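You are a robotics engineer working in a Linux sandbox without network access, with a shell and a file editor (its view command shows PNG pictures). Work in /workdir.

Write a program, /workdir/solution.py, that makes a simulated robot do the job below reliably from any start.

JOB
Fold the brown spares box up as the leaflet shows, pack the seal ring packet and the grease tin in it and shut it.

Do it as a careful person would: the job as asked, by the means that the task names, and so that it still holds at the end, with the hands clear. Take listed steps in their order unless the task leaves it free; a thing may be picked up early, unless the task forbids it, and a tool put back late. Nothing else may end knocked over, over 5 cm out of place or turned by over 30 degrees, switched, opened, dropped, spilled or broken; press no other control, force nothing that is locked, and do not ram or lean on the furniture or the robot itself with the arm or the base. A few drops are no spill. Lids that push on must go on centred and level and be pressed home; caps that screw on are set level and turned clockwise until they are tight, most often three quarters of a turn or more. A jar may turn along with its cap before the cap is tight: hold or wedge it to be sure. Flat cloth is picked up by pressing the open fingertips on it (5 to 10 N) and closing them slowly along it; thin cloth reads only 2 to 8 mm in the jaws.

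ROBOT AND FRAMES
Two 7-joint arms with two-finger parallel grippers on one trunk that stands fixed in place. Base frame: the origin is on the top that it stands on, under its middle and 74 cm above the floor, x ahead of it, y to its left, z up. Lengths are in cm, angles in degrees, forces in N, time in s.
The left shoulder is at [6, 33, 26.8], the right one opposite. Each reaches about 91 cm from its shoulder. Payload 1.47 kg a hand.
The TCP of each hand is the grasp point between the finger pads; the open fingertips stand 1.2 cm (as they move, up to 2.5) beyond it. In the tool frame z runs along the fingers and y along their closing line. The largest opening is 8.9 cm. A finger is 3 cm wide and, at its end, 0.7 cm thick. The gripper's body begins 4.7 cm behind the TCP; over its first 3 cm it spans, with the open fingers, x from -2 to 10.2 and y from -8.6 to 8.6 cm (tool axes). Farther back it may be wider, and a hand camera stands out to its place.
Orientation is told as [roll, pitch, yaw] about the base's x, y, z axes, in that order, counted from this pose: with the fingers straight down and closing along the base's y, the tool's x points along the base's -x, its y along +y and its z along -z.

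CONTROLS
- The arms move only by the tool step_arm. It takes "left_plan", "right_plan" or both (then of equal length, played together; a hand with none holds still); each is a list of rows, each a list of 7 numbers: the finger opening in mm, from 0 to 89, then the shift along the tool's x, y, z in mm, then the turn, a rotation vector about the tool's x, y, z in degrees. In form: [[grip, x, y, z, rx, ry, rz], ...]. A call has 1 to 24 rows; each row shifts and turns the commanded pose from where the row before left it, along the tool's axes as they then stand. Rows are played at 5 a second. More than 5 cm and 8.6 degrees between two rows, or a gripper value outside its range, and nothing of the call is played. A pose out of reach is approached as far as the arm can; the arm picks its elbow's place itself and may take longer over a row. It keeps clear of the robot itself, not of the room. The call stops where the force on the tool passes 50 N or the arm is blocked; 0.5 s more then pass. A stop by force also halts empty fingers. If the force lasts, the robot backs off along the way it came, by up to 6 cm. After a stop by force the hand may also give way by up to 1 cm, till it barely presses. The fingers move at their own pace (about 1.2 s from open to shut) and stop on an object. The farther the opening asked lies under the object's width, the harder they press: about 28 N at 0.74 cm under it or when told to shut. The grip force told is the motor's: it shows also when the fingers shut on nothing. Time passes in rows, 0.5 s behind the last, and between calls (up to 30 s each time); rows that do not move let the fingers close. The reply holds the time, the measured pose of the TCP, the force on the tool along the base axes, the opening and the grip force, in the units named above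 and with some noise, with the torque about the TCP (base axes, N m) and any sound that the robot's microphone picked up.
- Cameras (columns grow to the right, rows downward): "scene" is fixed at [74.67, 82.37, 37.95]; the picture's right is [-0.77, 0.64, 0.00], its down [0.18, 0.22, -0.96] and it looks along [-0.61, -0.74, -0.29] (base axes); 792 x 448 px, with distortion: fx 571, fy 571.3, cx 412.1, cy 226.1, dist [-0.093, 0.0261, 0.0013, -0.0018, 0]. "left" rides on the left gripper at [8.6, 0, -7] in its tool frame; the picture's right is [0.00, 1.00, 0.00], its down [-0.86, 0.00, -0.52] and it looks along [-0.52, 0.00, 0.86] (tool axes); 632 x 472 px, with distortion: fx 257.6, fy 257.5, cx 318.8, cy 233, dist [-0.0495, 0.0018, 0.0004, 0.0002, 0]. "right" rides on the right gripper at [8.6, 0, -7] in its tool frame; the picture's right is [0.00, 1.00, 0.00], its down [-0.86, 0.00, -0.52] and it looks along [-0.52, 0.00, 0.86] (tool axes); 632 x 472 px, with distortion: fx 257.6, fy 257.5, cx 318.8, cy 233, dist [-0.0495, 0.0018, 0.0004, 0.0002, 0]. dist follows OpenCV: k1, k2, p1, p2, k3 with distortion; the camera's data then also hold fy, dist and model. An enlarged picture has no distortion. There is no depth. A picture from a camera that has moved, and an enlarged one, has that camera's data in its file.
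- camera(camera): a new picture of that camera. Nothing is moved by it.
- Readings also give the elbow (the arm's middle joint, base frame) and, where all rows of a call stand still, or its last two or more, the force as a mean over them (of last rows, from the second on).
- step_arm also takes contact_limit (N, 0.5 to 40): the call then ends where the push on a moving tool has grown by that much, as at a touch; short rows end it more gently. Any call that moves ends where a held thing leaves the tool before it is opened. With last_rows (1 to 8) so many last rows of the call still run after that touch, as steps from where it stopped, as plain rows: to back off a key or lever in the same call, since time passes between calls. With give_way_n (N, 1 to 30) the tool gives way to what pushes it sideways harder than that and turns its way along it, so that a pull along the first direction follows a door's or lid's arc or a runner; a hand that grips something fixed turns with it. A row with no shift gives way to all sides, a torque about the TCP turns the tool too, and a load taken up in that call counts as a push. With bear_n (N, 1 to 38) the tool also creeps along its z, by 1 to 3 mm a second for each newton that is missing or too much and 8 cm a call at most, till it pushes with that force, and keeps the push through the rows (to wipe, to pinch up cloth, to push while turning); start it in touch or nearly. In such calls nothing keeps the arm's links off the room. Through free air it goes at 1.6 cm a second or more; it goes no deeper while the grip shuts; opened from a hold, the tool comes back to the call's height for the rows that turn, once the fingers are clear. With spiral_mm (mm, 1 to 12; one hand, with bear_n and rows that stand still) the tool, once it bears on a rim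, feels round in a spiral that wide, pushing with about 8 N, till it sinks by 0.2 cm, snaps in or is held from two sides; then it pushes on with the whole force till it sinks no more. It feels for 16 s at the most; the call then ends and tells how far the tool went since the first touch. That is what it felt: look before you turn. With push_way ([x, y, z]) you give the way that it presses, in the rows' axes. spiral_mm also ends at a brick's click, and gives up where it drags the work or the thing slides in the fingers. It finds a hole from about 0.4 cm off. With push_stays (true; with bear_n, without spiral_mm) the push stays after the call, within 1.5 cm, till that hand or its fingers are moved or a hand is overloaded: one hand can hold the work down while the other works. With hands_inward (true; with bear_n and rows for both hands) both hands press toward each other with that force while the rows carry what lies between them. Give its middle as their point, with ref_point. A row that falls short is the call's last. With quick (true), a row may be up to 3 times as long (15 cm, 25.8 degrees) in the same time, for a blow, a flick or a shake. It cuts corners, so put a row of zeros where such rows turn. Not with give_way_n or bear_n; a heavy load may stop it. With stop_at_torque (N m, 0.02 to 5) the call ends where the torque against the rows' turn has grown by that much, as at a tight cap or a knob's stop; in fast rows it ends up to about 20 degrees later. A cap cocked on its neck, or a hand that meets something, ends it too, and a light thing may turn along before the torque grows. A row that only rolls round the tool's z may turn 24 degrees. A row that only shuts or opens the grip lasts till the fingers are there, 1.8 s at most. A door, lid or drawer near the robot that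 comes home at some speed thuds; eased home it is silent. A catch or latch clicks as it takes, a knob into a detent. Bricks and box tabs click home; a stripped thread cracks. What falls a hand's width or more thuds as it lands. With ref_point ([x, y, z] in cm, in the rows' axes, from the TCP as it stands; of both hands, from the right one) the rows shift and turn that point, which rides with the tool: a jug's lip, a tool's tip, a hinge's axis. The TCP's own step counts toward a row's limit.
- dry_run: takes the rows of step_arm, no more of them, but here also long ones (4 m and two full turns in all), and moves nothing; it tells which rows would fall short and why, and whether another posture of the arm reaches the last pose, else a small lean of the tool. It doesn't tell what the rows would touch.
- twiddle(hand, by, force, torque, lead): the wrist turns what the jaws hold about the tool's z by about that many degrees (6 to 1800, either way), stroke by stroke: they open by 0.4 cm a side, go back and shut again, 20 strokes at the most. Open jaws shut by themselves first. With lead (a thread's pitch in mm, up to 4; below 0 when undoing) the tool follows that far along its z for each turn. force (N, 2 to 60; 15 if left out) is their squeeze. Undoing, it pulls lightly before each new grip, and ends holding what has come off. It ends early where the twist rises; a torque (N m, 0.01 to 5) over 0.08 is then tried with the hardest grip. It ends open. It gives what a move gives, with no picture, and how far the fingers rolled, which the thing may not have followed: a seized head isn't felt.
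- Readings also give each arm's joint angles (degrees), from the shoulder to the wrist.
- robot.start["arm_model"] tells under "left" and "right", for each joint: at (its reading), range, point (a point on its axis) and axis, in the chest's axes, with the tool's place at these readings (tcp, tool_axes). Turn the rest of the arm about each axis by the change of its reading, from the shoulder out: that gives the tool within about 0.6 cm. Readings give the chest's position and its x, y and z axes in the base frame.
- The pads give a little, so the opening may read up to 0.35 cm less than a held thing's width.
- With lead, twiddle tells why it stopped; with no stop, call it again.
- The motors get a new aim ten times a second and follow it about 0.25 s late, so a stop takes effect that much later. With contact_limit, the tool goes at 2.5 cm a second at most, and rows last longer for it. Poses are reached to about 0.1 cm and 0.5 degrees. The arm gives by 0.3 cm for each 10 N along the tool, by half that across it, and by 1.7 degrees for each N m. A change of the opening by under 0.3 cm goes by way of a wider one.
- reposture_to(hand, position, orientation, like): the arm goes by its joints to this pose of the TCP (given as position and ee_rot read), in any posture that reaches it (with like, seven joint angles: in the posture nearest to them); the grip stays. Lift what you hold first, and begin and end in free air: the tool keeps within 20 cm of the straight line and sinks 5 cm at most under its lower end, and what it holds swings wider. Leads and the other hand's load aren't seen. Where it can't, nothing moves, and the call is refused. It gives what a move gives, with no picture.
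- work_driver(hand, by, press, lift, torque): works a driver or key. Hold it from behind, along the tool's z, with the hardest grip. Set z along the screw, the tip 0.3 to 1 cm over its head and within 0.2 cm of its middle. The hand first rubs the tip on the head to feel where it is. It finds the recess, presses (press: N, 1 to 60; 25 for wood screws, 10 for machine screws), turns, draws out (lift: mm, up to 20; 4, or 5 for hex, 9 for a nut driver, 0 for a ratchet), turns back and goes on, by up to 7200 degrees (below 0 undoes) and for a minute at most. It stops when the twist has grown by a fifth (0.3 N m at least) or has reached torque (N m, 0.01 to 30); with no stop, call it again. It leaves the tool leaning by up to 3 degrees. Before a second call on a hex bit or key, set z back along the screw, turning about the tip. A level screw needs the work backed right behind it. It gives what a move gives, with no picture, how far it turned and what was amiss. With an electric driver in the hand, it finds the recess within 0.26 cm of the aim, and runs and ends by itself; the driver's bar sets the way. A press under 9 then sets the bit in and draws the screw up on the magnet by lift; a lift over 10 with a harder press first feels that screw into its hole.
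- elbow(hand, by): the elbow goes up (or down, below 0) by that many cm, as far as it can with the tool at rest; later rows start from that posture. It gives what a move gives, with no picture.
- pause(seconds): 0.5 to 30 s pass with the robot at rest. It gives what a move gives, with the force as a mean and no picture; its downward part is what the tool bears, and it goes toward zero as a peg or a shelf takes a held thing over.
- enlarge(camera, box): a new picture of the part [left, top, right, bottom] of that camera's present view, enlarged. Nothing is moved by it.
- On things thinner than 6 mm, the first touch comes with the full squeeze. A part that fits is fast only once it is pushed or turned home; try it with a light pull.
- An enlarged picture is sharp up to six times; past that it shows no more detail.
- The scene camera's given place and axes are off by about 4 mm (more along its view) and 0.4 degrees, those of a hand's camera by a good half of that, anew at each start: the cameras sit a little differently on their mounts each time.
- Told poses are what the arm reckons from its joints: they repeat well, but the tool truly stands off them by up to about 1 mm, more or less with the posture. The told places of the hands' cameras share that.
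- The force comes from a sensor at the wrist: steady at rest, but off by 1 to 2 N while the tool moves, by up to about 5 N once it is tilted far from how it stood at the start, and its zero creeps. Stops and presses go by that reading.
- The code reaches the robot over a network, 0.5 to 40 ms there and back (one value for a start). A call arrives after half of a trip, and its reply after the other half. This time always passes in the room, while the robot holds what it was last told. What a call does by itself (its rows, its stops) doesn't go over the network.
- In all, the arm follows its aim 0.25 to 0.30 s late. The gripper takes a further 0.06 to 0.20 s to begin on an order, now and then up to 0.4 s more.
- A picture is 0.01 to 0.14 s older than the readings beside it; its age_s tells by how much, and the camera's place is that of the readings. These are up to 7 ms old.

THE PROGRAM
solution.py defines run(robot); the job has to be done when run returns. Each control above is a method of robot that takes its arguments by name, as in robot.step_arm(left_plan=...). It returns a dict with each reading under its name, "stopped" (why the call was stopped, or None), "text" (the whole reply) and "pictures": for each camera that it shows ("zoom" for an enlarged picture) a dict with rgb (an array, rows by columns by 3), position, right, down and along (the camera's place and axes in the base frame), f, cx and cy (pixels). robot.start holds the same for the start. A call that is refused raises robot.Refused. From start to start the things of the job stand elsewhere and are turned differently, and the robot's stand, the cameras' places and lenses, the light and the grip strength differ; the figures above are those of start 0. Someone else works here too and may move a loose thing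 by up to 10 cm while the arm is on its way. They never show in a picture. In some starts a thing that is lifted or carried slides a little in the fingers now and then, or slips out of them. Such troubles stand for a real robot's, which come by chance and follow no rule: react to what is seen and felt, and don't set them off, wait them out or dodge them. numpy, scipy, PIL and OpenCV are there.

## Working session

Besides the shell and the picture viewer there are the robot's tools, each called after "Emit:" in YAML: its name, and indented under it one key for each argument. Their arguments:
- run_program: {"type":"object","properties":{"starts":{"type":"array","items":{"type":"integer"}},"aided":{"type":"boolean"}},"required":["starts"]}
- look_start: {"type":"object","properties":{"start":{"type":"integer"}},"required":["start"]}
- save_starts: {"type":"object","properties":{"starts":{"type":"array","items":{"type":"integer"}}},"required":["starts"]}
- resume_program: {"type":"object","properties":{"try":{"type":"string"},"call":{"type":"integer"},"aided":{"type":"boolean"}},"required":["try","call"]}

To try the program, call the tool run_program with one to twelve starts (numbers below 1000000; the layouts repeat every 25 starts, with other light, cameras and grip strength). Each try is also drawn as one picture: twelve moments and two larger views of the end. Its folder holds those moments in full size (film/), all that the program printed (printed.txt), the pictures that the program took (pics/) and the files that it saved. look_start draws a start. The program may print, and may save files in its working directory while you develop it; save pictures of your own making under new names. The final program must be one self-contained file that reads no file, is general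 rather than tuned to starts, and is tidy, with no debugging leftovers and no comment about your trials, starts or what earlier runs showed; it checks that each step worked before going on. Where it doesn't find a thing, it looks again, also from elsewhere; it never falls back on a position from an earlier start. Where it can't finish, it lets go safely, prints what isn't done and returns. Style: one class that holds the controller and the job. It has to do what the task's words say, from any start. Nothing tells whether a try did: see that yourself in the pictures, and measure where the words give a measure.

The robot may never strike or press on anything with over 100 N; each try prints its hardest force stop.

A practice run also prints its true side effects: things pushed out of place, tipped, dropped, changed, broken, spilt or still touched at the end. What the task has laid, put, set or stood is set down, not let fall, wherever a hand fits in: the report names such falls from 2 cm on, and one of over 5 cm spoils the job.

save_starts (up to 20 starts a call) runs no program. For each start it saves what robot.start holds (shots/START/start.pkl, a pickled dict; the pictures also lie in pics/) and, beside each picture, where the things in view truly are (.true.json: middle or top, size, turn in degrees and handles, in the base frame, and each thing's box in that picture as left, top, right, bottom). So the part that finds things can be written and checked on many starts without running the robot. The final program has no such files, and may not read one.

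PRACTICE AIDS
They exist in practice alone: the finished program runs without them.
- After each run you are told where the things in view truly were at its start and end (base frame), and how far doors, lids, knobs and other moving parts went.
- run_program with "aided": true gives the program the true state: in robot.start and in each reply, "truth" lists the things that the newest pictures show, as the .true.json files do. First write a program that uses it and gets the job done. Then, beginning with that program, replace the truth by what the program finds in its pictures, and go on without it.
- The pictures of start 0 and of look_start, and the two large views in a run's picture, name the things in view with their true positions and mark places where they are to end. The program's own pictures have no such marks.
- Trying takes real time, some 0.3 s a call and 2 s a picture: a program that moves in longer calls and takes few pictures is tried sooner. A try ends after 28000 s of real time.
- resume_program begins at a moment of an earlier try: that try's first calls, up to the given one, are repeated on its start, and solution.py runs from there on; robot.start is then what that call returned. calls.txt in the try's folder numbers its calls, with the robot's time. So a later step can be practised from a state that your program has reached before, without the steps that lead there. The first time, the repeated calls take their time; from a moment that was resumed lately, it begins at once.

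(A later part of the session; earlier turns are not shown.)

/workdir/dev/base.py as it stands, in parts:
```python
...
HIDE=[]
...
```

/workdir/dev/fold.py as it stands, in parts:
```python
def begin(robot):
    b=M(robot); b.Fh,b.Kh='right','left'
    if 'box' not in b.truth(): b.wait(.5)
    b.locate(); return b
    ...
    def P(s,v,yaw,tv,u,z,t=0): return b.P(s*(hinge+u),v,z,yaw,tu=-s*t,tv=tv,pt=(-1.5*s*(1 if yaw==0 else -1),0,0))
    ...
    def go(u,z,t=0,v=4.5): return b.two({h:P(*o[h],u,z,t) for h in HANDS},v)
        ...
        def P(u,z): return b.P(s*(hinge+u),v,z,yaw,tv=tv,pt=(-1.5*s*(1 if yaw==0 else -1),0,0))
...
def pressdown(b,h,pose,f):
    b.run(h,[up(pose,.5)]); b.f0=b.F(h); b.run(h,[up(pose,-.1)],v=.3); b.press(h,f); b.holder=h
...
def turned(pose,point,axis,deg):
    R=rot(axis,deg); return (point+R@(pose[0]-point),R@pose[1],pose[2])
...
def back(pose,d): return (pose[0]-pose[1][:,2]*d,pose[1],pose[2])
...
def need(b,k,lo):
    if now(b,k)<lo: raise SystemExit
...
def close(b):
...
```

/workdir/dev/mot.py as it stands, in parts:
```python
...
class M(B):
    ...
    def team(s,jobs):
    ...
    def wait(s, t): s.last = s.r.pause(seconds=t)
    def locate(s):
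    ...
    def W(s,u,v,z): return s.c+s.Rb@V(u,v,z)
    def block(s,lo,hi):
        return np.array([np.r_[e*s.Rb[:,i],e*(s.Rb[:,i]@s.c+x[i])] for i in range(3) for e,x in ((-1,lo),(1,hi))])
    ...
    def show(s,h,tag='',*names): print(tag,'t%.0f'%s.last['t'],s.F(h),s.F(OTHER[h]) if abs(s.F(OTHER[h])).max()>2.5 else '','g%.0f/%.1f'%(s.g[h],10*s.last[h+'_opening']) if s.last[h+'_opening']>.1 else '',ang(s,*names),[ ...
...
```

```bash
cd /workdir && cat dev/fold.py dev/e5.py dev/e6.py; cat dev/vis.py
```

```text
def begin(robot):
    b=M(robot); b.Fh,b.Kh='right','left'
    if 'box' not in b.truth(): b.wait(.5)
    b.locate(); return b
def sides(b,hinge=9.15,L=5.21,vs=(0,4,-4,7.5,-7.5)):
    def P(s,v,yaw,tv,u,z,t=0): return b.P(s*(hinge+u),v,z,yaw,tu=-s*t,tv=tv,pt=(-1.5*s*(1 if yaw==0 else -1),0,0))
    b.locate()
    jobs={h:[((v,s*m),(s,v,yaw,tv),[P(s,v,yaw,tv,*x) for x in ((L+.6,0,6),(0,4),(-3,2.5))]) for tv in (0,15,-15) for v in vs for s in (1,-1) for yaw in (0,180)] for h,m in zip(HANDS,(1,-1))}
    plan=b.team(jobs); o={h:plan[h][1] for h in HANDS}
    def go(u,z,t=0,v=4.5): return b.two({h:P(*o[h],u,z,t) for h in HANDS},v)
    def force(): return np.mean([(b.F(h)-f0[h])@b.Rb[:,0]*o[h][0] for h in HANDS])
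    go(L+.7,.6,6); f0={h:b.F(h) for h in HANDS}
    go(L+.7,-.1,6,.5); u=L-1; go(u,-.1,6,.3)
    for k in range(6):
        if force()>22.5 or u<2.6: break
        u-=(24-force())/16; go(u,-.1,6,.3)
    b.show('left','in%.1f'%u)
    b.both({h:[P(*o[h],(u+a/110)*cs(a)[0],-.1+(u+a/110)*cs(a)[1],6) for a in np.linspace(4,46,12)] for h in HANDS}); b.show('left','arc')
    go(L+.9,3,0,.6); b.show('left','rest'); go(L+.9,.1); go(L-.2,.1,0,.4)
    for h in HANDS:
        b.run(h,[P(*o[h],L*cs(a)[0]-np.interp(a,[20,50,90],[1.2,.8,-.1]),max(.1,L*cs(a)[1]-1.2)) for a in np.linspace(14,90,14)]+[P(*o[h],.15,.1)],v=.6); b.show(h,'up')
    go(L,.3,0,1); go(L,5); b.show(h,'end')
def overfold(b,s,over=130,hinge=9.15,vs=(4,-4,0,7,-7),holder=None,waits=(6,)):
    r=3.9 if hinge>9 else 3.4
    def make(v,yaw,tv):
        def P(u,z): return b.P(s*(hinge+u),v,z,yaw,tv=tv,pt=(-1.5*s*(1 if yaw==0 else -1),0,0))
        return [P(5.3,1.5),P(3,2),P(1.2,r-.6)]+[P(r*cs(a)[0]-.15*cs(a)[1],.15+r*cs(a)[1]) for a in np.linspace(90,over,7)]
    b.locate(); spots=[(0,3,0,10),(0,5,0,10),(0,3,15,10),(2,3,25,0),(0,3,0,20)]
    plan=b.team({h:[(h,o,make(*o)[::3]) for o in [(v,y,tv) for tv in (0,15,-15) for v in vs for y in (0,180)]]+(holder or holds)(b,h,spots) for h in HANDS}); h=plan['left'][0]
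    pressdown(b,OTHER[h],plan[OTHER[h]][2][0],17)
    arc=make(*plan[h][1]); b.run(h,arc[:1]); b.run(h,arc[1:],v=.8); b.show(h,'over')
    for t in waits: b.wait(t); b.show(h,'w')
    b.run(h,arc[:1:-1]+[up(arc[2],4)]); b.show(h,'done')
def holds(b,h,spots):
    e=-1 if h==b.Fh else 1; far=1 if b.Fh=='right' else -1
    return [(OTHER[h],(u,v,tu,tv,yaw),[b.P(far*u,e*v,.3,yaw,tu=far*tu,tv=e*tv)]) for u,v,tu,tv in spots for yaw in (e*90,90-far*90)]
def pressdown(b,h,pose,f):
    b.run(h,[up(pose,.5)]); b.f0=b.F(h); b.run(h,[up(pose,-.1)],v=.3); b.press(h,f); b.holder=h
def ear(b,s,e,over=140):
    def make(yaw):
        def E(th):
            c,n=cs(th); r=4.3; a,d=np.abs(cs(s*e*th-yaw)); o=1.5*a+1.0*d; z=1.4
            return b.P(s*(9.25-r*n+o*c),e*(9.3+r*c+o*n),z,yaw,tu=s*np.interp(th,[0,60,150],[6,5,0]))
        return [E(t) for t in np.linspace(-35,over,13)]
    b.locate(); spots=[(0,5,0,10),(2,5,15,10),(2,0,25,0),(-2,5,0,0)]
    plan=b.team({h:[(h,y,make(y)[::3]) for y in range(0,360,45)]+holds(b,h,spots) for h in HANDS}); h=plan['left'][0]
    pressdown(b,OTHER[h],plan[OTHER[h]][2][0],13)
    arc=make(plan[h][1]); b.run(h,arc[:1])
    for k in (1,7): b.run(h,arc[k:k+6]); b.show(h,'ear')
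    b.wait(3); b.run(h,arc[:5:-1]+[up(arc[6],7)]); b.show(h,'done')
def pinches(b,h,vs=(4,6,2),lift=2):
    far=1 if b.Fh=='right' else -1
    return [(OTHER[h],(v,yaw,tv),[b.P(far*9.5,v,1.3,yaw,tv=tv,g=30)]) for tv in (0,15) for v in vs for yaw in (90,-90)]
def front(b):
    far=1 if b.Fh=='right' else -1; h,k=b.Fh,b.Kh; R=11.2
    def make(u,yaw,turn):
        def P(v,z,u=u): return b.P(far*u,-9.65-v,z,yaw,pt=(1.5*np.sign(yaw),0,0))
        def Q(w,g,z,t=turn): return b.P(far*1,-9.8+w-g/20,z,yaw+t,g=g)
        lift=[P(R+1,.15),P(R-.45,.15)]
        arc=[P(R*cs(a)[0]-np.interp(a,[0,30,90],[.45,.5,0]),max(.15,np.interp(a,[0,25],[1.6,0])+R*cs(a)[1]-1.5)) for a in np.linspace(5,90,18)]
        over=[P(4.3*cs(a)[0],5.5+4.3*cs(a)[1],np.interp(a,[90,180],[u,1])) for a in np.linspace(100,180,9)]
        return lift,arc,over,[Q(4,0,5.6,0),Q(4,0,5.6)],[Q(4,g,5.6) for g in np.linspace(6,60,10)],[Q(3.8,55,4.2),Q(3.4,38,3.2),Q(2.5,26,2),Q(1.5,15,1.3),Q(.5,0,1.2)]
    b.locate()
    def key(o): m=make(*o); return [m[0][0],m[1][-1],m[3][0],m[3][1],m[4][-1],m[5][-1]]
    plan=b.team({h:[(h,o,key(o)) for o in [(u,y,t) for u in (5,) for y in (-90,90) for t in (90,-90)]],k:pinches(b,k)})
    pose=plan[k][2][0]; b.run(k,[pose]); pose=(pose[0],pose[1],0); b.run(k,[pose]); b.show(k,'pinched')
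    b.run(k,[up(pose,2)],v=1); b.show(k,'lifted'); b.locate()
    lift,arc,over,spin,opn,close=make(*plan[h][1])
    b.run(h,lift[:1]); b.run(h,lift[1:],v=.4); b.show(h,'touch')
    b.both({h:arc[:5],k:[up(pose,z) for z in np.linspace(1.6,0,5)]}); b.show(h,'arc')
    if b.truth()['front wall']['now']<10: return
    for part in (arc[5:11],arc[11:],over[:4],over[4:]): b.run(h,part); b.show(h,'arc')
    b.run(k,[(pose[0],pose[1],30)]); b.away(k); b.show(h,'released')
    b.run(h,spin); b.show(h,'spun'); b.run(h,opn); b.show(h,'open')
    for x in close: b.run(h,[x],v=.4); b.show(h,'close')
    b.run(h,[(x[0],x[1],40)]); b.show(h,'let go'); b.rise(h)
def turned(pose,point,axis,deg):
    R=rot(axis,deg); return (point+R@(pose[0]-point),R@pose[1],pose[2])
def grip(pose,g): return (pose[0],pose[1],g)
def back(pose,d): return (pose[0]-pose[1][:,2]*d,pose[1],pose[2])
def seat(b,yaw=0):
    h=b.Fh
    def Q(w,g,z): return b.P(1,-9.8+w-g/20,z,yaw,g=g)
    for x in (Q(3.4,35,2),Q(3,35,.7),Q(2,20,.7),Q(.5,0,.7),Q(.5,0,.7),Q(.5,0,.7)): b.play({h:b.line(h,*x,v=.4)})
    b.show(h,'shut')
    b.run(h,[(b.p[h]+(0,-15,.1),b.R[h],0)],v=1.5); b.go(h,g=40); b.show(h,'let go'); b.locate()
    b.run(h,[Q(2.5,40,7),Q(.7,0,7),Q(.7,0,7),Q(.7,0,6.2)]); b.wait(1)
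    for z in (5.7,5.4,5.1,6.5): b.run(h,[Q(.7,0,z)],v=.3); b.show(h,'press'); print([l for l in b.last['text'].split('\n') if not l.startswith(('left','right','chest','t:'))])
def flap(b,over=135):
    far=1 if b.Fh=='right' else -1; h,k=b.Kh,b.Fh; R=4.4
    def make(u,yaw,tu):
        def P(v,z): return b.P(far*u,33.3+v,z,yaw,tu=far*tu,pt=(-1.5*np.sign(yaw),0,0))
        lift=[P(R+1,.15),P(R-.8,.15)]
        arc=[P(R*cs(a)[0]-np.interp(a,[0,30,90],[.8,.7,0]),max(.15,0+R*cs(a)[1]-1.3)) for a in np.linspace(7.5,90,12)]
        return lift,arc,[P(3.3*cs(a)[0]-.15*cs(a)[1],.15+3.3*cs(a)[1]) for a in np.linspace(90,over,7)]
    b.locate()
    def key(o): m=make(*o); return [m[0][0],m[1][-1],m[2][-1]]
    plan=b.team({h:[(h,o,key(o)) for o in [(u,y,t) for t in (0,15) for u in (5,3) for y in (90,-90)]],k:[(h,(v,yaw,tv),[b.P(far*8.65,v,1.3,yaw,tv=tv,g=30)]) for tv in (0,-15) for v in (24,22,20.5) for yaw in (-90,90)]})
    pose=plan[k][2][0]; b.run(k,[pose]); pose=grip(pose,0); b.run(k,[pose]); b.show(k,'pinched')
    b.run(k,[up(pose,2)],v=1); b.show(k,'lifted')
    lift,arc,over=make(*plan[h][1])
    b.run(h,lift[:1]); b.run(h,lift[1:],v=.4); b.show(h,'touch')
    b.both({h:arc[:5],k:[up(pose,z) for z in np.linspace(1.6,0,5)]}); b.show(h,'arc')
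    for part in (arc[5:],over): b.run(h,part); b.show(h,'arc')
    b.wait(4); b.run(h,over[::-1]+arc[:6:-1]+[up(arc[7],4)]); b.go(k,g=30); b.show(h,'done')
def now(b,k): return b.truth().get(k,{}).get('now',np.nan)
def need(b,k,lo):
    if now(b,k)<lo: raise SystemExit
def tray_up(b,top=88):
    far=1 if b.Fh=='right' else -1; h,k=b.Fh,b.Kh
    def make(u,yaw,tu,R=19.5):
        def A(a,o): c,n=cs(a+4.5); return b.P(far*u,9.65-(R-o)*c,.15+(R-o)*n,yaw,tu=far*tu,pt=(1.5*np.sign(yaw),0,0))
        return A
    b.locate()
    plan=b.team({h:[(h,o,[make(*o)(a,-1) for a in (0,30,60,top)]) for o in [(u,y,t) for t in (0,15) for u in (0,) for y in (-90,90)]],k:[(h,(yaw,tu,tv),[b.P(0,14,.3,yaw,tu=far*tu,tv=tv,pt=(1.5*cs(yaw)[1],0,0))]) for tv in (15,25) for tu in (0,15) for yaw in (90,0,180)]})
    pressdown(b,k,plan[k][2][0],18); A=make(*plan[h][1])
    b.run(h,[A(0,-1)]*3); x=b.push(h,b.Rb[:,1],5,14,2); b.show(h,'touch %.2f'%x); A=make(*plan[h][1],20.5-x)
    arc=[A(a,min(a/120,.25)) for a in np.linspace(0,top,23)]
    for part in (arc[1:6],arc[6:14],arc[14:]): b.run(h,part); b.show(h,'arc')
    b.wait(3); b.run(h,arc[:11:-1]+[A(48,-3)]); b.show(h,'done')
def upright(b):
    far=1 if b.Fh=='right' else -1; h=b.Kh; b.away(b.Fh); b.locate(); a0=now(b,'back wall')
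    def S(v,yaw,tv,a,g=0): return turned(b.P(far*8.65,v,1.8,yaw,tv=tv,g=g),b.W(0,9.65,.15),b.Rb[:,0],a)
    o=b.solo(h,[(o,[S(*o,0,30),S(*o,25),S(*o,50),back(S(*o,50),6)]) for o in [(v,y,tv) for tv in (25,10) for v in (27,23) for y in (90,-90)]])
    b.run(h,[S(*o,0,30)]); b.go(h,g=0); b.show(h,'gripped')
    b.run(h,[S(*o,a) for a in np.linspace(0,a0,12)]); b.show(h,'swung'); b.go(h,g=30); b.run(h,[back(S(*o,a0,30),7)]); b.show(h,'free')
def close(b):
    far=1 if b.Fh=='right' else -1; h,k=b.Kh,b.Fh; R=23.8
    def make(u,yaw,tu):
        def P(v,z): return b.P(far*u,9.65+v,z,yaw,tu=far*tu,pt=(-1.5*np.sign(yaw),0,0))
        return [P(20.5,14.5)]+[P(R*cs(a)[0]+.15,R*cs(a)[1]-2.8) for a in np.linspace(48,90,10)],[P(15.5*cs(a)[0]+.15*cs(a)[1],5.5+15.5*cs(a)[1]-.15*cs(a)[0]) for a in np.linspace(95,180,18)]
    b.locate()
    def key(o): m=make(*o); return [m[0][0],m[0][-1],m[1][11]]
    plan=b.team({h:[(h,o,key(o)) for o in [(u,y,t) for t in (0,) for u in (0,-4,4) for y in (90,-90)]],k:[(h,(yaw,tu),[b.P(far*5,-9.3,2.6,yaw,tu=far*tu,g=40)]) for tu in (45,55) for yaw in (0,180)]})
    pose=plan[k][2][0]; b.run(k,[pose]); b.go(k,g=0); b.show(k,'pinched')
    arc,over=make(*plan[h][1]); b.run(h,arc[:1])
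    for part in (arc[1:],over[:4],over[4:8],over[8:10],over[10:12]): b.run(h,part,v=1.5); b.show(h,'arc')
    b.go(k,g=30); b.run(k,[back(grip(pose,30),8)]); b.show(h,'alone')
    for x in over[12:]: b.run(h,[x],v=.8); b.show(h,'close')
    for z in (.2,.45): b.run(h,[up(x,-z)]); b.show(h,'press')
    b.run(h,[up(x,8)],v=1); b.show(h,'free'); b.wait(20); b.show(h,'later')
def lidholds(b,h,spots):
    return [(k,o,[(p[0][0]+b.Rb[:,1]*24.5,)+p[0][1:]]) for k,o,p in holds(b,h,spots)]
def run(robot):
    b=begin(robot); HIDE.extend('LBE RBE LFE RFE LS RS FW WT IW'.split())
    try:
        tray_up(b); need(b,'back wall',38); b.tall=[b.block((-9.5,-4,0),(9.5,5,19)),b.block((-9.5,0,0),(9.5,10,12))]
        sides(b,8.65,4.45,(26,28,24,29.5)); need(b,'right lid wing',35); need(b,'left lid wing',35)
        for s in (1,-1): overfold(b,s,156,8.65,(26,29,23),lidholds)
        need(b,'right lid wing',80); need(b,'left lid wing',80)
        flap(b,168); need(b,'lid flap',80)
        upright(b); b.tall=[b.block((-9.5,18,0),(9.5,27,21)),b.block((-9.5,11,0),(9.5,18,16))]
        close(b)
    except SystemExit: pass
def run(robot):
    b=begin(robot); h='right'
    def Q(w,g,z,tv=0): return b.P(1,-9.8+w-g/20,z,0,g=g,tv=tv)
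    def show(t):
        b.show(h,t); print('   ',{k:v for k,v in b.last.items() if not k.startswith(('left','right','chest')) and k not in ('text','truth','pictures','t','stopped')})
    for x in (Q(3.4,35,2),Q(3,35,.8),Q(2,20,.8),Q(.5,0,.8)):
        b.play({h:b.line(h,*x,v=.4)}); show('close')
    print(b.last['text'])
    b.run(h,[(x[0],x[1],40)]); show('let go'); b.locate()
    b.run(h,[Q(2.5,40,7),Q(.7,0,7),Q(.7,0,7),Q(.7,0,6.2)]); b.wait(1)
    for z in (5.7,5.4,5.1,6.5): b.run(h,[Q(.7,0,z)],v=.3); show('press')
    b.run(h,[Q(.7,0,9)]); b.reach(h,[b.P(0,-2,9,90,g=89)])
    cv2.imwrite('in.png',robot.camera(camera=h)['pictures'][h]['rgb'][:,:,::-1])
import cv2,numpy as np,json,glob,sys
def load(f):
    c=json.load(open(f[:-4]+'.json')); c={k:(np.array(v) if isinstance(v,list) else v) for k,v in c.items()}; c['rgb']=cv2.imread(f)[:,:,::-1].copy(); return c
def proj(c,P):
    d=np.asarray(P,float)-c['position']; z=d@c['along']; x=d@c['right']/z; y=d@c['down']/z
    if c.get('dist') is not None:
        k1,k2,p1,p2,k3=c['dist']; r2=x*x+y*y; k=1+k1*r2+k2*r2*r2
        x,y=x*k+2*p1*x*y+p2*(r2+2*x*x), y*k+p1*(r2+2*y*y)+2*p2*x*y
        z=np.where(r2>4,-1,z)
    return np.stack([x*c['f']+c['cx'],y*c.get('fy',c['f'])+c['cy']],-1),z
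def ortho(c,x0,x1,y0,y1,s,z=0.3):
    X,Y=np.meshgrid(np.arange(x0,x1,1/s),np.arange(y0,y1,1/s),indexing='ij')
    uv,d=proj(c,np.stack([X,Y,X*0+z],-1)); uv[d<=0]=-10
    return cv2.remap(c['rgb'],uv[...,0].astype('f'),uv[...,1].astype('f'),cv2.INTER_CUBIC)
def mont(files,out,cols=3,w=632):
    ims=[]
    for f in files:
        a=cv2.imread(f) if isinstance(f,str) else f
        h=int(w*472/632); k=min(w/a.shape[1],h/a.shape[0]); a=cv2.resize(a,None,fx=k,fy=k,interpolation=cv2.INTER_AREA)
        if isinstance(f,str): cv2.putText(a,f.split('/')[-1][:-4],(3,14),0,0.5,(0,255,255),1)
        ims.append(a)
    H=max(a.shape[0] for a in ims); W=max(a.shape[1] for a in ims)
    ims=[cv2.copyMakeBorder(a,0,H-a.shape[0],0,W-a.shape[1],0) for a in ims]
    while len(ims)%cols: ims.append(ims[0]*0)
    cv2.imwrite(out,np.vstack([np.hstack(ims[i:i+cols]) for i in range(0,len(ims),cols)]))
if __name__=='__main__':
    mont(sys.argv[3:],'/tmp/a.png',int(sys.argv[1]),int(sys.argv[2]))
```

```bash
cd /workdir && ls runs | tail -12; ls runs/041_start10 runs/041_start10/film; cat runs/041_start10/log.txt | tail -50; tail -30 runs/041_start10/calls.txt | cut -c1-150; ls pics
```

```text
031_start10
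032_start10
033_start10
034_start10
035_start10
036_start10
037_start10
038_start10
039_start10
040_start10
041_start10
042_start10
runs/041_start10:
calls.txt
film
film.png
log.txt
printed.txt
solution.py

runs/041_start10/film:
00_295s.png
01_312s.png
02_331s.png
03_349s.png
04_370s.png
05_390s.png
06_390s.png
07_410s.png
08_432s.png
09_456s.png
10_497s.png
11_497s.png
team 1.6 [((26, 1), (1, 26, 0, 15)), ((26, 1), (-1, 26, 180, -15))] 1s
in2.9 t328 [23.6  0.7  0.2] [-21.8  -0.4   6.7]  RLW=4 [23.5, -7.2, 0.2] 0.0 t0 
arc t331 [16.5  1.6  7.1] [-20.5  -1.5   4.2]  LLW=29 RLW=40 [23.7, -7.3, 0.2] 0.0 t0 
rest t333 [-0.3  0.2  0. ]   LLW=11 RLW=17 [23.7, -7.3, 0.2] 0.0 t0 
up t340 [3.3 0.1 2.4] [-4.2  0.   0.2]  LLW=11 RLW=89 [23.5, -7.3, 0.2] -1.0 t0 
up t344 [-4.6 -0.9  2. ] [4.4 1.2 1.8]  LLW=88 RLW=89 [24.2, -7.4, 0.2] 1.0 t0 
end t347 [-0.6 -0.2 -0.1]   LLW=44 RLW=51 [24.1, -7.4, 0.2] 1.0 t0 
team 3.0 [('left', (29, 180, 15)), ('left', (0, 5, 0, 10, 0))] 2s
over t370 [3.7 0.9 2.9] [-2.2 -2.  15.3]  LLW=44 RLW=157 [24.3, -7.2, 0.2] 1.0 t0 
w t377 [3.1 0.6 2.3] [-2.2 -2.  15.3]  LLW=44 RLW=158 [24.3, -7.2, 0.2] 1.0 t0 
done t379 [-0.3  0.3 -0.2] [-2.5 -1.6 15.1]  LLW=44 RLW=93 [24.3, -7.2, 0.2] 1.0 t0 
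team 3.0 [('right', (2, 3, 25, 0, 90)), ('right', (23, 180, -15))] 2s
over t396 [-4.3 -0.6  2.7] [ 2.4  0.3 26.5]  LLW=156 RLW=87 [24.3, -7.4, 0.2] 1.0 t0 
w t403 [-3.7 -0.4  2.1] [ 2.5  0.6 25.1]  LLW=156 RLW=87 [24.3, -7.4, 0.2] 1.0 t0 
done t405 [-0.7  0.  -0.1] [ 2.5  0.4 26.6]  LLW=92 RLW=87 [24.3, -7.4, 0.2] 1.0 t0 
team 1.1 [('left', (3, 90, 0)), ('left', (20.5, -90, -15))] 1s
pinched t418 [-0.3 -0.1 -0.4]  g0/2.8 LLW=92 RLW=90 [24.2, -7.4, 0.2] 1.0 t0 
lifted t419 [-0.4 -0.2 -0.6]  g0/4.0 LLW=92 RLW=85 [24.2, -7.4, 0.5] 1.0 t2 
touch t422 [-0.7  7.  -0.1] [ 0.4 -6.9  0.3]  LLW=92 L=-1 LF=2 RLW=88 [24.5, -7.9, 0.4] 2.0 t1 
arc t424 [-1.1 17.4  3. ] [ -5.2 -17.8  26. ]  LLW=92 LF=24 RLW=88 [24.8, -7.9, 0.2] 2.0 t0 
arc t426 [0.4 2.9 0.3] [ -2.7 -11.2  22.1]  LLW=92 LF=88 RLW=89 [24.9, -7.6, 0.2] 2.0 t0 
arc t428 [-0.1  1.   2.2] [-2.1 -9.5 21.1]  LLW=92 LF=169 RLW=90 [24.9, -7.5, 0.2] 2.0 t0 
done t437 [-0.1  0.4 -0.3]   LLW=92 LF=98 RLW=90 [24.7, -7.3, 0.2] 2.0 t0 
team -0.4 [('left', (3, 90, 15)), ('left', (0, 0))] 2s
pinched t449 [ 0.  -0.2  0. ]  g0/9.2 LLW=92 LF=98 RLW=90 [24.7, -7.3, 0.2] 2.0 t0 
touch t452 [0.1 5.2 0.6] [-0.3 -4.2  0.5]  LLW=92 LF=98 RLW=90 [24.7, -7.4, 0.2] 2.0 t0 
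arc t454 [-0.2  7.2  1.9] [-0.6 -7.3  1.3]  LLW=92 L=15 LF=98 RLW=90 [24.7, -7.6, 0.2] 2.0 t0 
arc t456 [-0.1  1.4  0.1]   LLW=92 L=50 LF=98 RLW=90 [24.8, -7.3, 0.2] 2.0 t0 
arc t458 [-0.1 -0.1  0. ]   BW=-1 LLW=92 L=12 RLW=90 [24.8, -7.3, 0.2] 2.0 t0 
arc t460 [-0.3  0.2 -0.4]   BW=-1 LLW=92 L=12 RLW=90 [24.8, -7.3, 0.2] 2.0 t0 
close t465 [-0.5  0.1 -0.3]   BW=-1 LLW=92 L=12 RLW=90 [24.8, -7.3, 0.2] 2.0 t0 
close t467 [ 0.   0.4 -0.3]   BW=-1 LLW=92 L=12 RLW=90 [24.8, -7.3, 0.2] 2.0 t0 
close t468 [ 0.   0.1 -0.3]   BW=-1 LLW=92 L=12 RLW=90 [24.8, -7.3, 0.2] 2.0 t0 
close t469 [-0.1  0.1 -0.2]   BW=-1 LLW=92 L=12 RLW=90 [24.8, -7.3, 0.2] 2.0 t0 
close t470 [ 0.1  0.2 -0.5]   BW=-1 LLW=92 L=12 RLW=90 [24.8, -7.3, 0.2] 2.0 t0 
close t471 [ 0.1  0.2 -0.3]   BW=-1 LLW=92 L=12 RLW=90 [24.8, -7.3, 0.2] 2.0 t0 
close t472 [ 0.2  0.1 -0.2]   BW=-1 LLW=92 L=12 RLW=90 [24.8, -7.3, 0.2] 2.0 t0 
press t473 [-0.1  0.1 -0.3]   BW=-1 LLW=92 L=12 RLW=90 [24.8, -7.3, 0.2] 2.0 t0 
press t474 [-0.1  0.   0. ]   BW=-1 LLW=92 L=12 RLW=90 [24.8, -7.3, 0.2] 2.0 t0 
free t476 [ 0.2  0.2 -0.2]   BW=-1 LLW=92 L=12 RLW=90 [24.8, -7.3, 0.2] 2.0 t0 
later t497 [0.1 0.  0. ]   BW=-1 LLW=92 L=12 RLW=90 [24.8, -7.3, 0.2] 2.0 t0 
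208 435.2 s step_arm
209 437.0 s step_arm
210 437.8 s step_arm
211 438.8 s step_arm
212 439.8 s step_arm
213 442.1 s reposture_to
214 444.2 s reposture_to
215 446.5 s reposture_to
216 447.4 s step_arm
217 448.8 s step_arm
218 450.0 s step_arm
219 451.7 s step_arm
220 453.5 s step_arm
221 455.7 s step_arm
222 458.2 s step_arm
223 460.0 s step_arm
224 461.4 s step_arm
225 462.3 s step_arm
226 464.2 s reposture_to
227 465.4 s step_arm
228 466.6 s step_arm
229 467.7 s step_arm
230 468.9 s step_arm
231 470.1 s step_arm
232 471.2 s step_arm
233 472.4 s step_arm
234 473.2 s step_arm
235 473.9 s step_arm
236 476.3 s step_arm
237 496.8 s pause
```

View /workdir/start0/pics/000_scene.png

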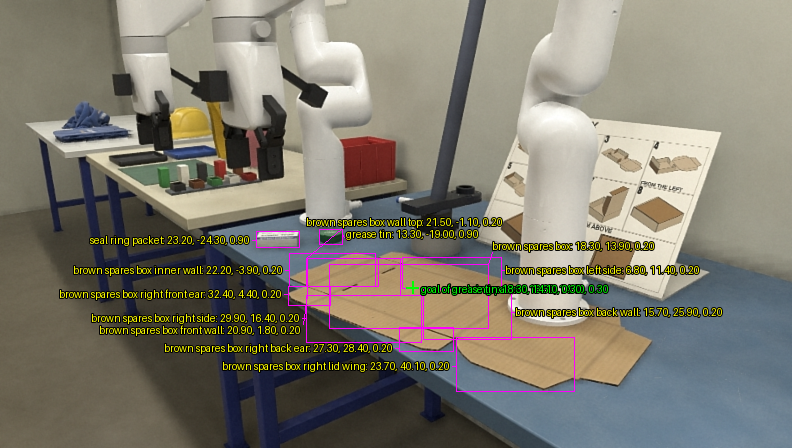

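```bash
cd /workdir && python3 dev/vis.py 2 700 runs/041_start10/film/08_432s.png runs/041_start10/film/09_456s.png runs/041_start10/film/10_497s.png runs/041_start10/film/11_497s.png; ls runs/*/pics 2>/dev/null | head -60; ls runs/*/*.png | head -40
```

```text
runs/003_start16/pics:
000_left.json
000_left.png
000_right.json
000_right.png
000_scene.json
000_scene.png
001_zoom.json
001_zoom.png
002_zoom.json
002_zoom.png
003_zoom.json
003_zoom.png
004_zoom.json
004_zoom.png
005_zoom.json
005_zoom.png
007_right.json
007_right.png
008_zoom.json
008_zoom.png
009_zoom.json
009_zoom.png
010_zoom.json
010_zoom.png
011_zoom.json
011_zoom.png
012_zoom.json
012_zoom.png

runs/004_start16/pics:
000_left.json
000_left.png
000_right.json
000_right.png
000_scene.json
000_scene.png
002_right.json
002_right.png
003_zoom.json
003_zoom.png
004_zoom.json
004_zoom.png
005_zoom.json
005_zoom.png
006_zoom.json
006_zoom.png
007_zoom.json
007_zoom.png
008_zoom.json
008_zoom.png
009_zoom.json
009_zoom.png
010_zoom.json
010_zoom.png
011_zoom.json
011_zoom.png

runs/005_start10/pics:
000_left.json
runs/003_start16/film.png
runs/004_start16/film.png
runs/005_start10/film.png
runs/006_start10/film.png
runs/007_start14/film.png
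runs/008_start20/film.png
runs/009_start20/film.png
runs/010_start20/film.png
runs/011_start20/film.png
runs/012_start20/film.png
runs/013_start20/film.png
runs/014_start10/film.png
runs/015_start10/film.png
runs/016_start10/film.png
runs/017_start10/film.png
runs/018_start10/film.png
runs/019_start10/film.png
runs/020_start10/film.png
runs/021_start10/film.png
runs/022_start10/film.png
runs/023_start10/film.png
runs/024_start10/film.png
runs/025_start2/film.png
runs/026_start16/film.png
runs/027_start10/film.png
runs/028_start10/film.png
runs/029_start10/film.png
runs/030_start10/film.png
runs/031_start10/film.png
runs/032_start10/film.png
runs/033_start10/film.png
runs/034_start10/film.png
runs/035_start10/film.png
runs/036_start10/film.png
runs/037_start10/film.png
runs/038_start10/film.png
runs/039_start10/film.png
runs/039_start10/in.png
runs/040_start10/film.png
runs/041_start10/film.png
```

View /tmp/a.png

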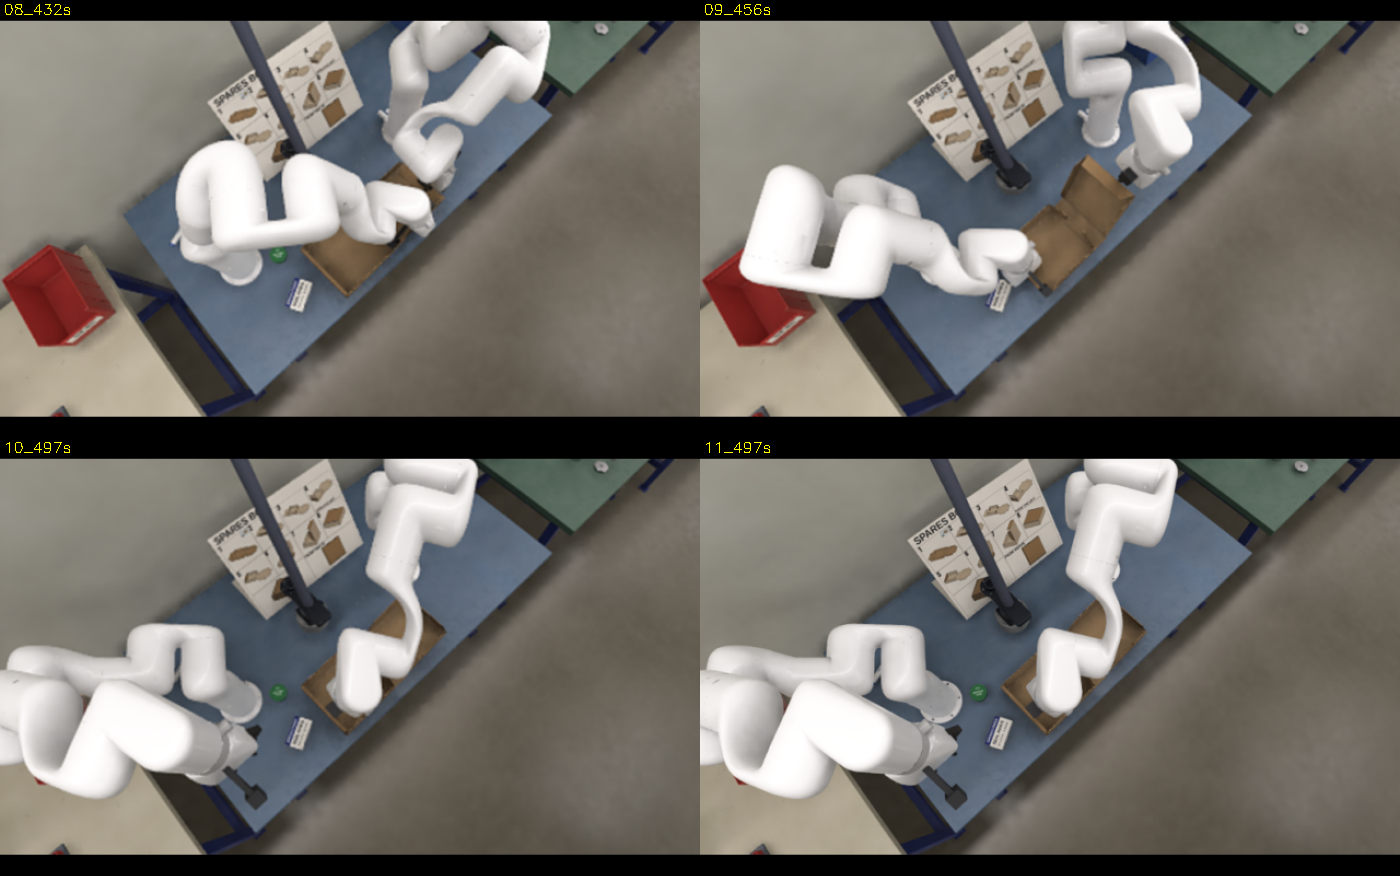

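```bash
cd /workdir && cat > dev/e7.py <<'E'
def backup(b,top=75):
    far=1 if b.Fh=='right' else -1; h,k=b.Kh,b.Fh; b.locate()
    def S(v,yaw,tv,a,g=0): return turned(b.P(far*8.65,v,1.3,yaw,tv=tv,g=g),b.W(0,9.65,.15),b.Rb[:,0],a)
    plan=b.team({h:[(h,o,[S(*o,0,30),S(*o,top/2),S(*o,top),back(S(*o,top,30),6)]) for o in [(v,y,tv) for tv in (45,35,25) for v in (22,25) for y in (90,-90)]],
                 k:[(h,(u,v,tv,yaw),[b.P(far*u,v,.3,yaw,tv=tv)]) for u,v,tv in ((0,0,-20),(-3,0,-20),(0,-2,-20),(-3,-2,-20)) for yaw in (-90,0,180)]})
    o=plan[h][1]; pressdown(b,k,plan[k][2][0],15)
    b.run(h,[S(*o,0,30)]); b.go(h,g=0); b.show(h,'gripped')
    A=np.linspace(0,top,16)
    for part in (A[1:6],A[6:11],A[11:]): b.run(h,[S(*o,a) for a in part]); b.show(h,'swung')
    b.wait(5); b.run(h,[S(*o,a) for a in np.linspace(top,42,6)]); b.show(h,'back'); b.go(h,g=30); b.run(h,[back(S(*o,42,30),7)]); b.show(h,'free')
def run(robot):
    b=begin(robot); HIDE.extend('LFE RFE LS RS WT IW'.split())
    try:
        backup(b); need(b,'back wall',30); b.tall=[b.block((-9.5,18,0),(9.5,27,21)),b.block((-9.5,11,0),(9.5,18,16))]
        close(b)
    except SystemExit: pass
E
bash dev/mk dev/fold.py dev/e7.py
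```

```text
(no output)
```

Emit:
resume_program:
  try: "041_start10"
  call: 209
  aided: true

```text
start 10: the program ran to its end; ended at 469 s after 20 calls; force stops 0; side effects: spares is still touched; picture: runs/043_start10/film.png
truly, at the start (base frame, cm): brown spares box middle [23.7, 7.5, 0.2], turned 1.0 degrees; seal ring packet middle [24.5, -26.1, 0.9], turned 120.0 degrees; brown spares box inside top [23.7, 7.7, 0.3], turned 1.0 degrees; grease tin middle [11.6, -23.1, 0.9], turned -118.0 degrees; brown spares box right side middle [35.6, 7.7, 0.2], turned to 0.0 degrees (shut 90.0, open 0.0); brown spares box right front ear middle [35.7, -4.6, 0.2], turned to -0.0 degrees (shut 90.0, open 0.0); brown spares box right back ear middle [35.4, 19.9, 0.2], turned to 0.0 degrees (shut 90.0, open 0.0); brown spares box front wall middle [23.9, -4.8, 0.2], turned to -0.0 degrees (shut 90.0, open 0.0); brown spares box back wall middle [23.6, 19.9, 0.2], turned to -0.0 degrees (shut 90.0, open 0.0); brown spares box wall top middle [23.9, -7.8, 0.2], turned to -0.0 degrees (shut 90.0, open 0.0); brown spares box inner wall middle [24.0, -10.7, 0.2], turned to -0.0 degrees (shut 90.0, open 0.0); brown spares box right lid wing middle [34.2, 32.1, 0.2], turned to 0.0 degrees (shut 90.0, open 0.0); brown spares box lid middle [23.5, 31.7, 0.2], turned to 0.0 degrees (shut 90.0, open 0.0); brown spares box left side middle [11.9, 7.4, 0.2], turned to 0.0 degrees (shut 90.0, open 0.0); brown spares box left front ear middle [12.1, -4.9, 0.2], turned to -0.0 degrees (shut 90.0, open 0.0); brown spares box left back ear middle [11.8, 19.6, 0.2], turned to 0.0 degrees (shut 90.0, open 0.0)
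truly, at the end (base frame, cm): brown spares box middle [24.2, -7.4, 0.2], turned 2.0 degrees; seal ring packet middle [24.5, -26.1, 0.9], turned 120.0 degrees; brown spares box inside top [24.2, -7.2, 0.3], turned 2.0 degrees; grease tin middle [11.6, -23.1, 0.9], turned -118.0 degrees; brown spares box left side middle [15.0, -7.6, 2.8], turned to 88.4 degrees (shut 90.0, open 0.0); brown spares box inner wall middle [24.4, -16.4, 3.0], turned to 102.3 degrees (shut 90.0, open 0.0); brown spares box left front ear middle [18.1, -16.9, 2.9], turned to 89.9 degrees (shut 90.0, open 0.0); brown spares box front wall middle [24.4, -17.1, 2.8], turned to 89.6 degrees (shut 90.0, open 0.0); brown spares box wall top middle [24.4, -16.7, 5.5], turned to 76.7 degrees (shut 90.0, open 0.0); brown spares box right lid wing middle [32.3, 14.0, 9.3], turned to 90.3 degrees (shut 90.0, open 0.0); brown spares box right front ear middle [30.7, -16.5, 2.9], turned to 89.9 degrees (shut 90.0, open 0.0); brown spares box right side middle [33.4, -7.1, 2.8], turned to 88.4 degrees (shut 90.0, open 0.0); brown spares box left back ear middle [17.6, 2.3, 2.9], turned to 79.4 degrees (shut 90.0, open 0.0); brown spares box lid flap middle [23.4, 20.5, 14.3], turned to 98.1 degrees (shut 90.0, open 0.0); brown spares box lid middle [23.6, 14.6, 7.4], turned to 14.5 degrees (shut 90.0, open 0.0); brown spares box back wall middle [23.8, 4.8, 1.1], turned to 21.1 degrees (shut 90.0, open 0.0)
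truly, parts that move: brown spares box right side turns from 90 (shut) to 0 (open) degrees: 0 at the start, 0 to 88.9 on the way, 88.4 at the end; brown spares box right front ear turns from 90 (shut) to 0 (open) degrees: -0 at the start, -0 to 90.1 on the way, 89.9 at the end; brown spares box right back ear turns from 90 (shut) to 0 (open) degrees: 0 at the start, 0 to 87.1 on the way, 79.4 at the end; brown spares box front wall turns from 90 (shut) to 0 (open) degrees: -0 at the start, -0 to 89.6 on the way, 89.6 at the end; brown spares box back wall turns from 90 (shut) to 0 (open) degrees: -0 at the start, -0.1 to 21.1 on the way, 21.1 at the end; brown spares box wall top turns from 90 (shut) to 0 (open) degrees: -0 at the start, -0 to 81.5 on the way, 76.7 at the end; brown spares box inner wall turns from 90 (shut) to 0 (open) degrees: -0 at the start, -0 to 102.3 on the way, 102.3 at the end; brown spares box right lid wing turns from 90 (shut) to 0 (open) degrees: 0 at the start, 0 to 157.5 on the way, 90.3 at the end
```

```bash
cd /workdir && bash dev/l
```

```text
team 1.3 [('left', (22, -90, 45)), ('left', (-3, -2, -20, -90))] 1s
gripped t454 [0.  1.1 3.6] [-1.8 -0.4 15.7] g0/2.8 FW=90 LBE=78 LF=98 RBE=78 RLW=90 [24.3, -7.4, 0.2] 1.0 t0 
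swung t456 [ 2.1  4.1 -4. ] [-2.3 -0.1 15.9] g0/2.8 FW=90 LBE=78 L=8 LF=98 RBE=78 RLW=90 [24.2, -7.4, 0.2] 2.0 t0 
swung t457 [ 4.3  7.8 -5.8] [-2.9 -4.7 24.8] g0/2.8 FW=90 LBE=79 L=32 LF=98 RBE=79 RLW=90 [24.2, -7.5, 0.6] 1.0 t3 
swung t459 [ 2.7  3.1 -4.5] [-0.6 -1.3  8.8] g0/3.2 FW=90 LBE=84 L=42 LF=98 RBE=84 RLW=89 [24.3, -7.8, 0.6] 0.0 t3 
back t466 [-1.3 -4.  -3.4] [-0.9 -0.6 15.4] g0/3.2 FW=90 LBE=83 L=13 LF=98 RBE=83 RLW=91 [24.2, -7.4, 0.2] 1.0 t0 
free t469 [-0.2  0.2  0.1] [-1.3 -0.7 15.2] g30/30.0 BW=21 FW=90 LBE=79 L=14 LF=98 RLW=90 [24.2, -7.4, 0.2] 2.0 t0 
```

```bash
cd /workdir && sed -i 's/^def ear(b,s,e,over=140):/def ear(b,s,e,over=140,first=-35):/; s/np.linspace(-35,over,13)/np.linspace(first,over,13)/' dev/fold.py && sed -i 's/^        backup(b); need/        for s in (1,-1): ear(b,s,1,170,50)\n        backup(b); need/' dev/e7.py && bash dev/mk dev/fold.py dev/e7.py
```

```text
(no output)
```

Emit:
resume_program:
  try: "041_start10"
  call: 209
  aided: true

```text
start 10: the program ran to its end; ended at 525 s after 56 calls; force stops 1, the hardest at 50 N; side effects: spares is still touched; picture: runs/044_start10/film.png
truly, at the start (base frame, cm): brown spares box middle [23.7, 7.5, 0.2], turned 1.0 degrees; seal ring packet middle [24.5, -26.1, 0.9], turned 120.0 degrees; brown spares box inside top [23.7, 7.7, 0.3], turned 1.0 degrees; grease tin middle [11.6, -23.1, 0.9], turned -118.0 degrees; brown spares box right side middle [35.6, 7.7, 0.2], turned to 0.0 degrees (shut 90.0, open 0.0); brown spares box right front ear middle [35.7, -4.6, 0.2], turned to -0.0 degrees (shut 90.0, open 0.0); brown spares box right back ear middle [35.4, 19.9, 0.2], turned to 0.0 degrees (shut 90.0, open 0.0); brown spares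 box front wall middle [23.9, -4.8, 0.2], turned to -0.0 degrees (shut 90.0, open 0.0); brown spares box back wall middle [23.6, 19.9, 0.2], turned to -0.0 degrees (shut 90.0, open 0.0); brown spares box wall top middle [23.9, -7.8, 0.2], turned to -0.0 degrees (shut 90.0, open 0.0); brown spares box inner wall middle [24.0, -10.7, 0.2], turned to -0.0 degrees (shut 90.0, open 0.0); brown spares box right lid wing middle [34.2, 32.1, 0.2], turned to 0.0 degrees (shut 90.0, open 0.0); brown spares box lid middle [23.5, 31.7, 0.2], turned to 0.0 degrees (shut 90.0, open 0.0); brown spares box left side middle [11.9, 7.4, 0.2], turned to 0.0 degrees (shut 90.0, open 0.0); brown spares box left front ear middle [12.1, -4.9, 0.2], turned to -0.0 degrees (shut 90.0, open 0.0); brown spares box left back ear middle [11.8, 19.6, 0.2], turned to 0.0 degrees (shut 90.0, open 0.0)
truly, at the end (base frame, cm): brown spares box middle [24.8, -7.8, 0.2], turned 4.0 degrees; seal ring packet middle [24.5, -26.1, 0.9], turned 120.0 degrees; brown spares box inside top [24.8, -7.6, 0.3], turned 4.0 degrees; grease tin middle [11.6, -23.1, 0.9], turned -118.0 degrees; brown spares box inner wall middle [25.4, -16.7, 2.9], turned to 97.6 degrees (shut 90.0, open 0.0); brown spares box front wall middle [25.4, -17.4, 2.8], turned to 89.5 degrees (shut 90.0, open 0.0); brown spares box wall top middle [25.4, -17.1, 5.5], turned to 81.5 degrees (shut 90.0, open 0.0); brown spares box right side middle [34.0, -7.2, 2.8], turned to 88.7 degrees (shut 90.0, open 0.0); brown spares box left side middle [15.6, -8.4, 2.8], turned to 88.7 degrees (shut 90.0, open 0.0); brown spares box right lid wing middle [31.9, 15.1, 8.2], turned to 90.3 degrees (shut 90.0, open 0.0); brown spares box left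 back ear middle [17.9, 0.6, 2.9], turned to 99.2 degrees (shut 90.0, open 0.0); brown spares box right back ear middle [30.4, 1.5, 2.9], turned to 98.1 degrees (shut 90.0, open 0.0); brown spares box back wall middle [23.9, 4.3, 1.3], turned to 25.3 degrees (shut 90.0, open 0.0); brown spares box lid middle [23.2, 15.0, 6.1], turned to -1.3 degrees (shut 90.0, open 0.0); brown spares box lid flap middle [22.7, 22.1, 11.7], turned to 98.0 degrees (shut 90.0, open 0.0); brown spares box left lid wing middle [14.6, 13.9, 8.2], turned to 91.7 degrees (shut 90.0, open 0.0)
truly, parts that move: brown spares box right side turns from 90 (shut) to 0 (open) degrees: 0 at the start, 0 to 88.9 on the way, 88.7 at the end; brown spares box right front ear turns from 90 (shut) to 0 (open) degrees: -0 at the start, -0 to -0 on the way, -0 at the end; brown spares box right back ear turns from 90 (shut) to 0 (open) degrees: 0 at the start, 0 to 171.4 on the way, 98.1 at the end; brown spares box front wall turns from 90 (shut) to 0 (open) degrees: -0 at the start, -0 to 89.5 on the way, 89.5 at the end; brown spares box back wall turns from 90 (shut) to 0 (open) degrees: -0 at the start, -0 to 72.4 on the way, 25.3 at the end; brown spares box wall top turns from 90 (shut) to 0 (open) degrees: -0 at the start, -0 to 81.5 on the way, 81.5 at the end; brown spares box inner wall turns from 90 (shut) to 0 (open) degrees: -0 at the start, -0 to 97.6 on the way, 97.6 at the end; brown spares box right lid wing turns from 90 (shut) to 0 (open) degrees: 0 at the start, 0 to 90.4 on the way, 90.3 at the end
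```

```bash
cd /workdir && bash dev/l
```

```text
team 1.8 [('left', 0), ('left', (0, 5, 0, 10, -90))] 1s
ear t454 [-0.3  0.5 -0.2] [-1.5 -1.4 11.9]  FW=90 LLW=92 LF=98 RBE=112 RLW=90 [24.2, -7.4, 0.2] 1.0 t0 
ear t456 [-0.4  0.6  0.1] [-1.5 -1.5 11.9]  FW=90 LLW=92 LF=98 RBE=171 RLW=90 [24.2, -7.4, 0.2] 1.0 t0 
done t462 [-0.2  0.3 -0.2] [-1.1 -1.5 11.9]  FW=90 LLW=92 LF=98 RBE=98 RLW=90 [24.2, -7.4, 0.2] 1.0 t0 
team 2.6 [('right', (2, 0, 25, 0, 90)), ('right', 90)] 2s
STOP stopped in row 2 (left hand): the force on the tool passed its limit at 50 
ear t486 [ 0.5 -0.1  0. ] [-0.6  2.5 17. ]  FW=90 LLW=92 LF=98 RBE=98 RLW=90 [25.0, -7.7, 0.2] 2.0 t0 
ear t488 [10.3  0.6 -0.3] [-4.3  0.3 17. ]  FW=90 LLW=92 LF=98 RBE=98 RLW=90 [24.7, -7.9, 0.2] 4.0 t0 
done t494 [ 0.1 -0.4 -0.3] [-4.   0.5 16.9]  FW=90 LLW=92 LF=98 RBE=98 RLW=90 [24.7, -7.9, 0.2] 4.0 t0 
team 0.3 [('left', (22, 90, 45)), ('left', (0, 0, -20, 0))] 1s
gripped t511 [-2.2 -0.3  8. ] [-2.5 -1.4 15.8] g0/3.2 FW=90 LLW=92 LF=98 RBE=98 RLW=90 [24.7, -7.8, 0.2] 4.0 t0 
swung t512 [-0.1  4.4 -2.2] [-2.3 -0.9 15.3] g0/2.8 BW=21 FW=90 LLW=92 L=4 LF=98 RBE=98 RLW=90 [24.7, -7.8, 0.2] 4.0 t0 
swung t514 [0.  4.4 0.8] [-2.3 -1.4 15.5] g0/2.8 BW=47 FW=90 LLW=92 L=3 LF=98 RBE=98 RLW=90 [24.7, -7.8, 0.2] 4.0 t0 
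swung t515 [-1.2  4.   4.4] [-2.1 -0.8 15.5] g0/2.8 BW=72 FW=90 LLW=92 L=2 LF=98 RBE=98 RLW=90 [24.7, -7.7, 0.1] 4.0 t0 
back t523 [0.2 3.9 3.2] [-1.3 -2.  15.3] g0/2.8 BW=40 FW=90 LLW=92 L=1 LF=98 RBE=98 RLW=90 [24.8, -7.8, 0.1] 4.0 t0 
free t525 [-0.2  0.1  0. ] [-1.4 -1.7 15.3] g30/30.0 BW=25 FW=90 LLW=92 L=-1 LF=98 RBE=98 RLW=90 [24.8, -7.8, 0.2] 4.0 t0 
```

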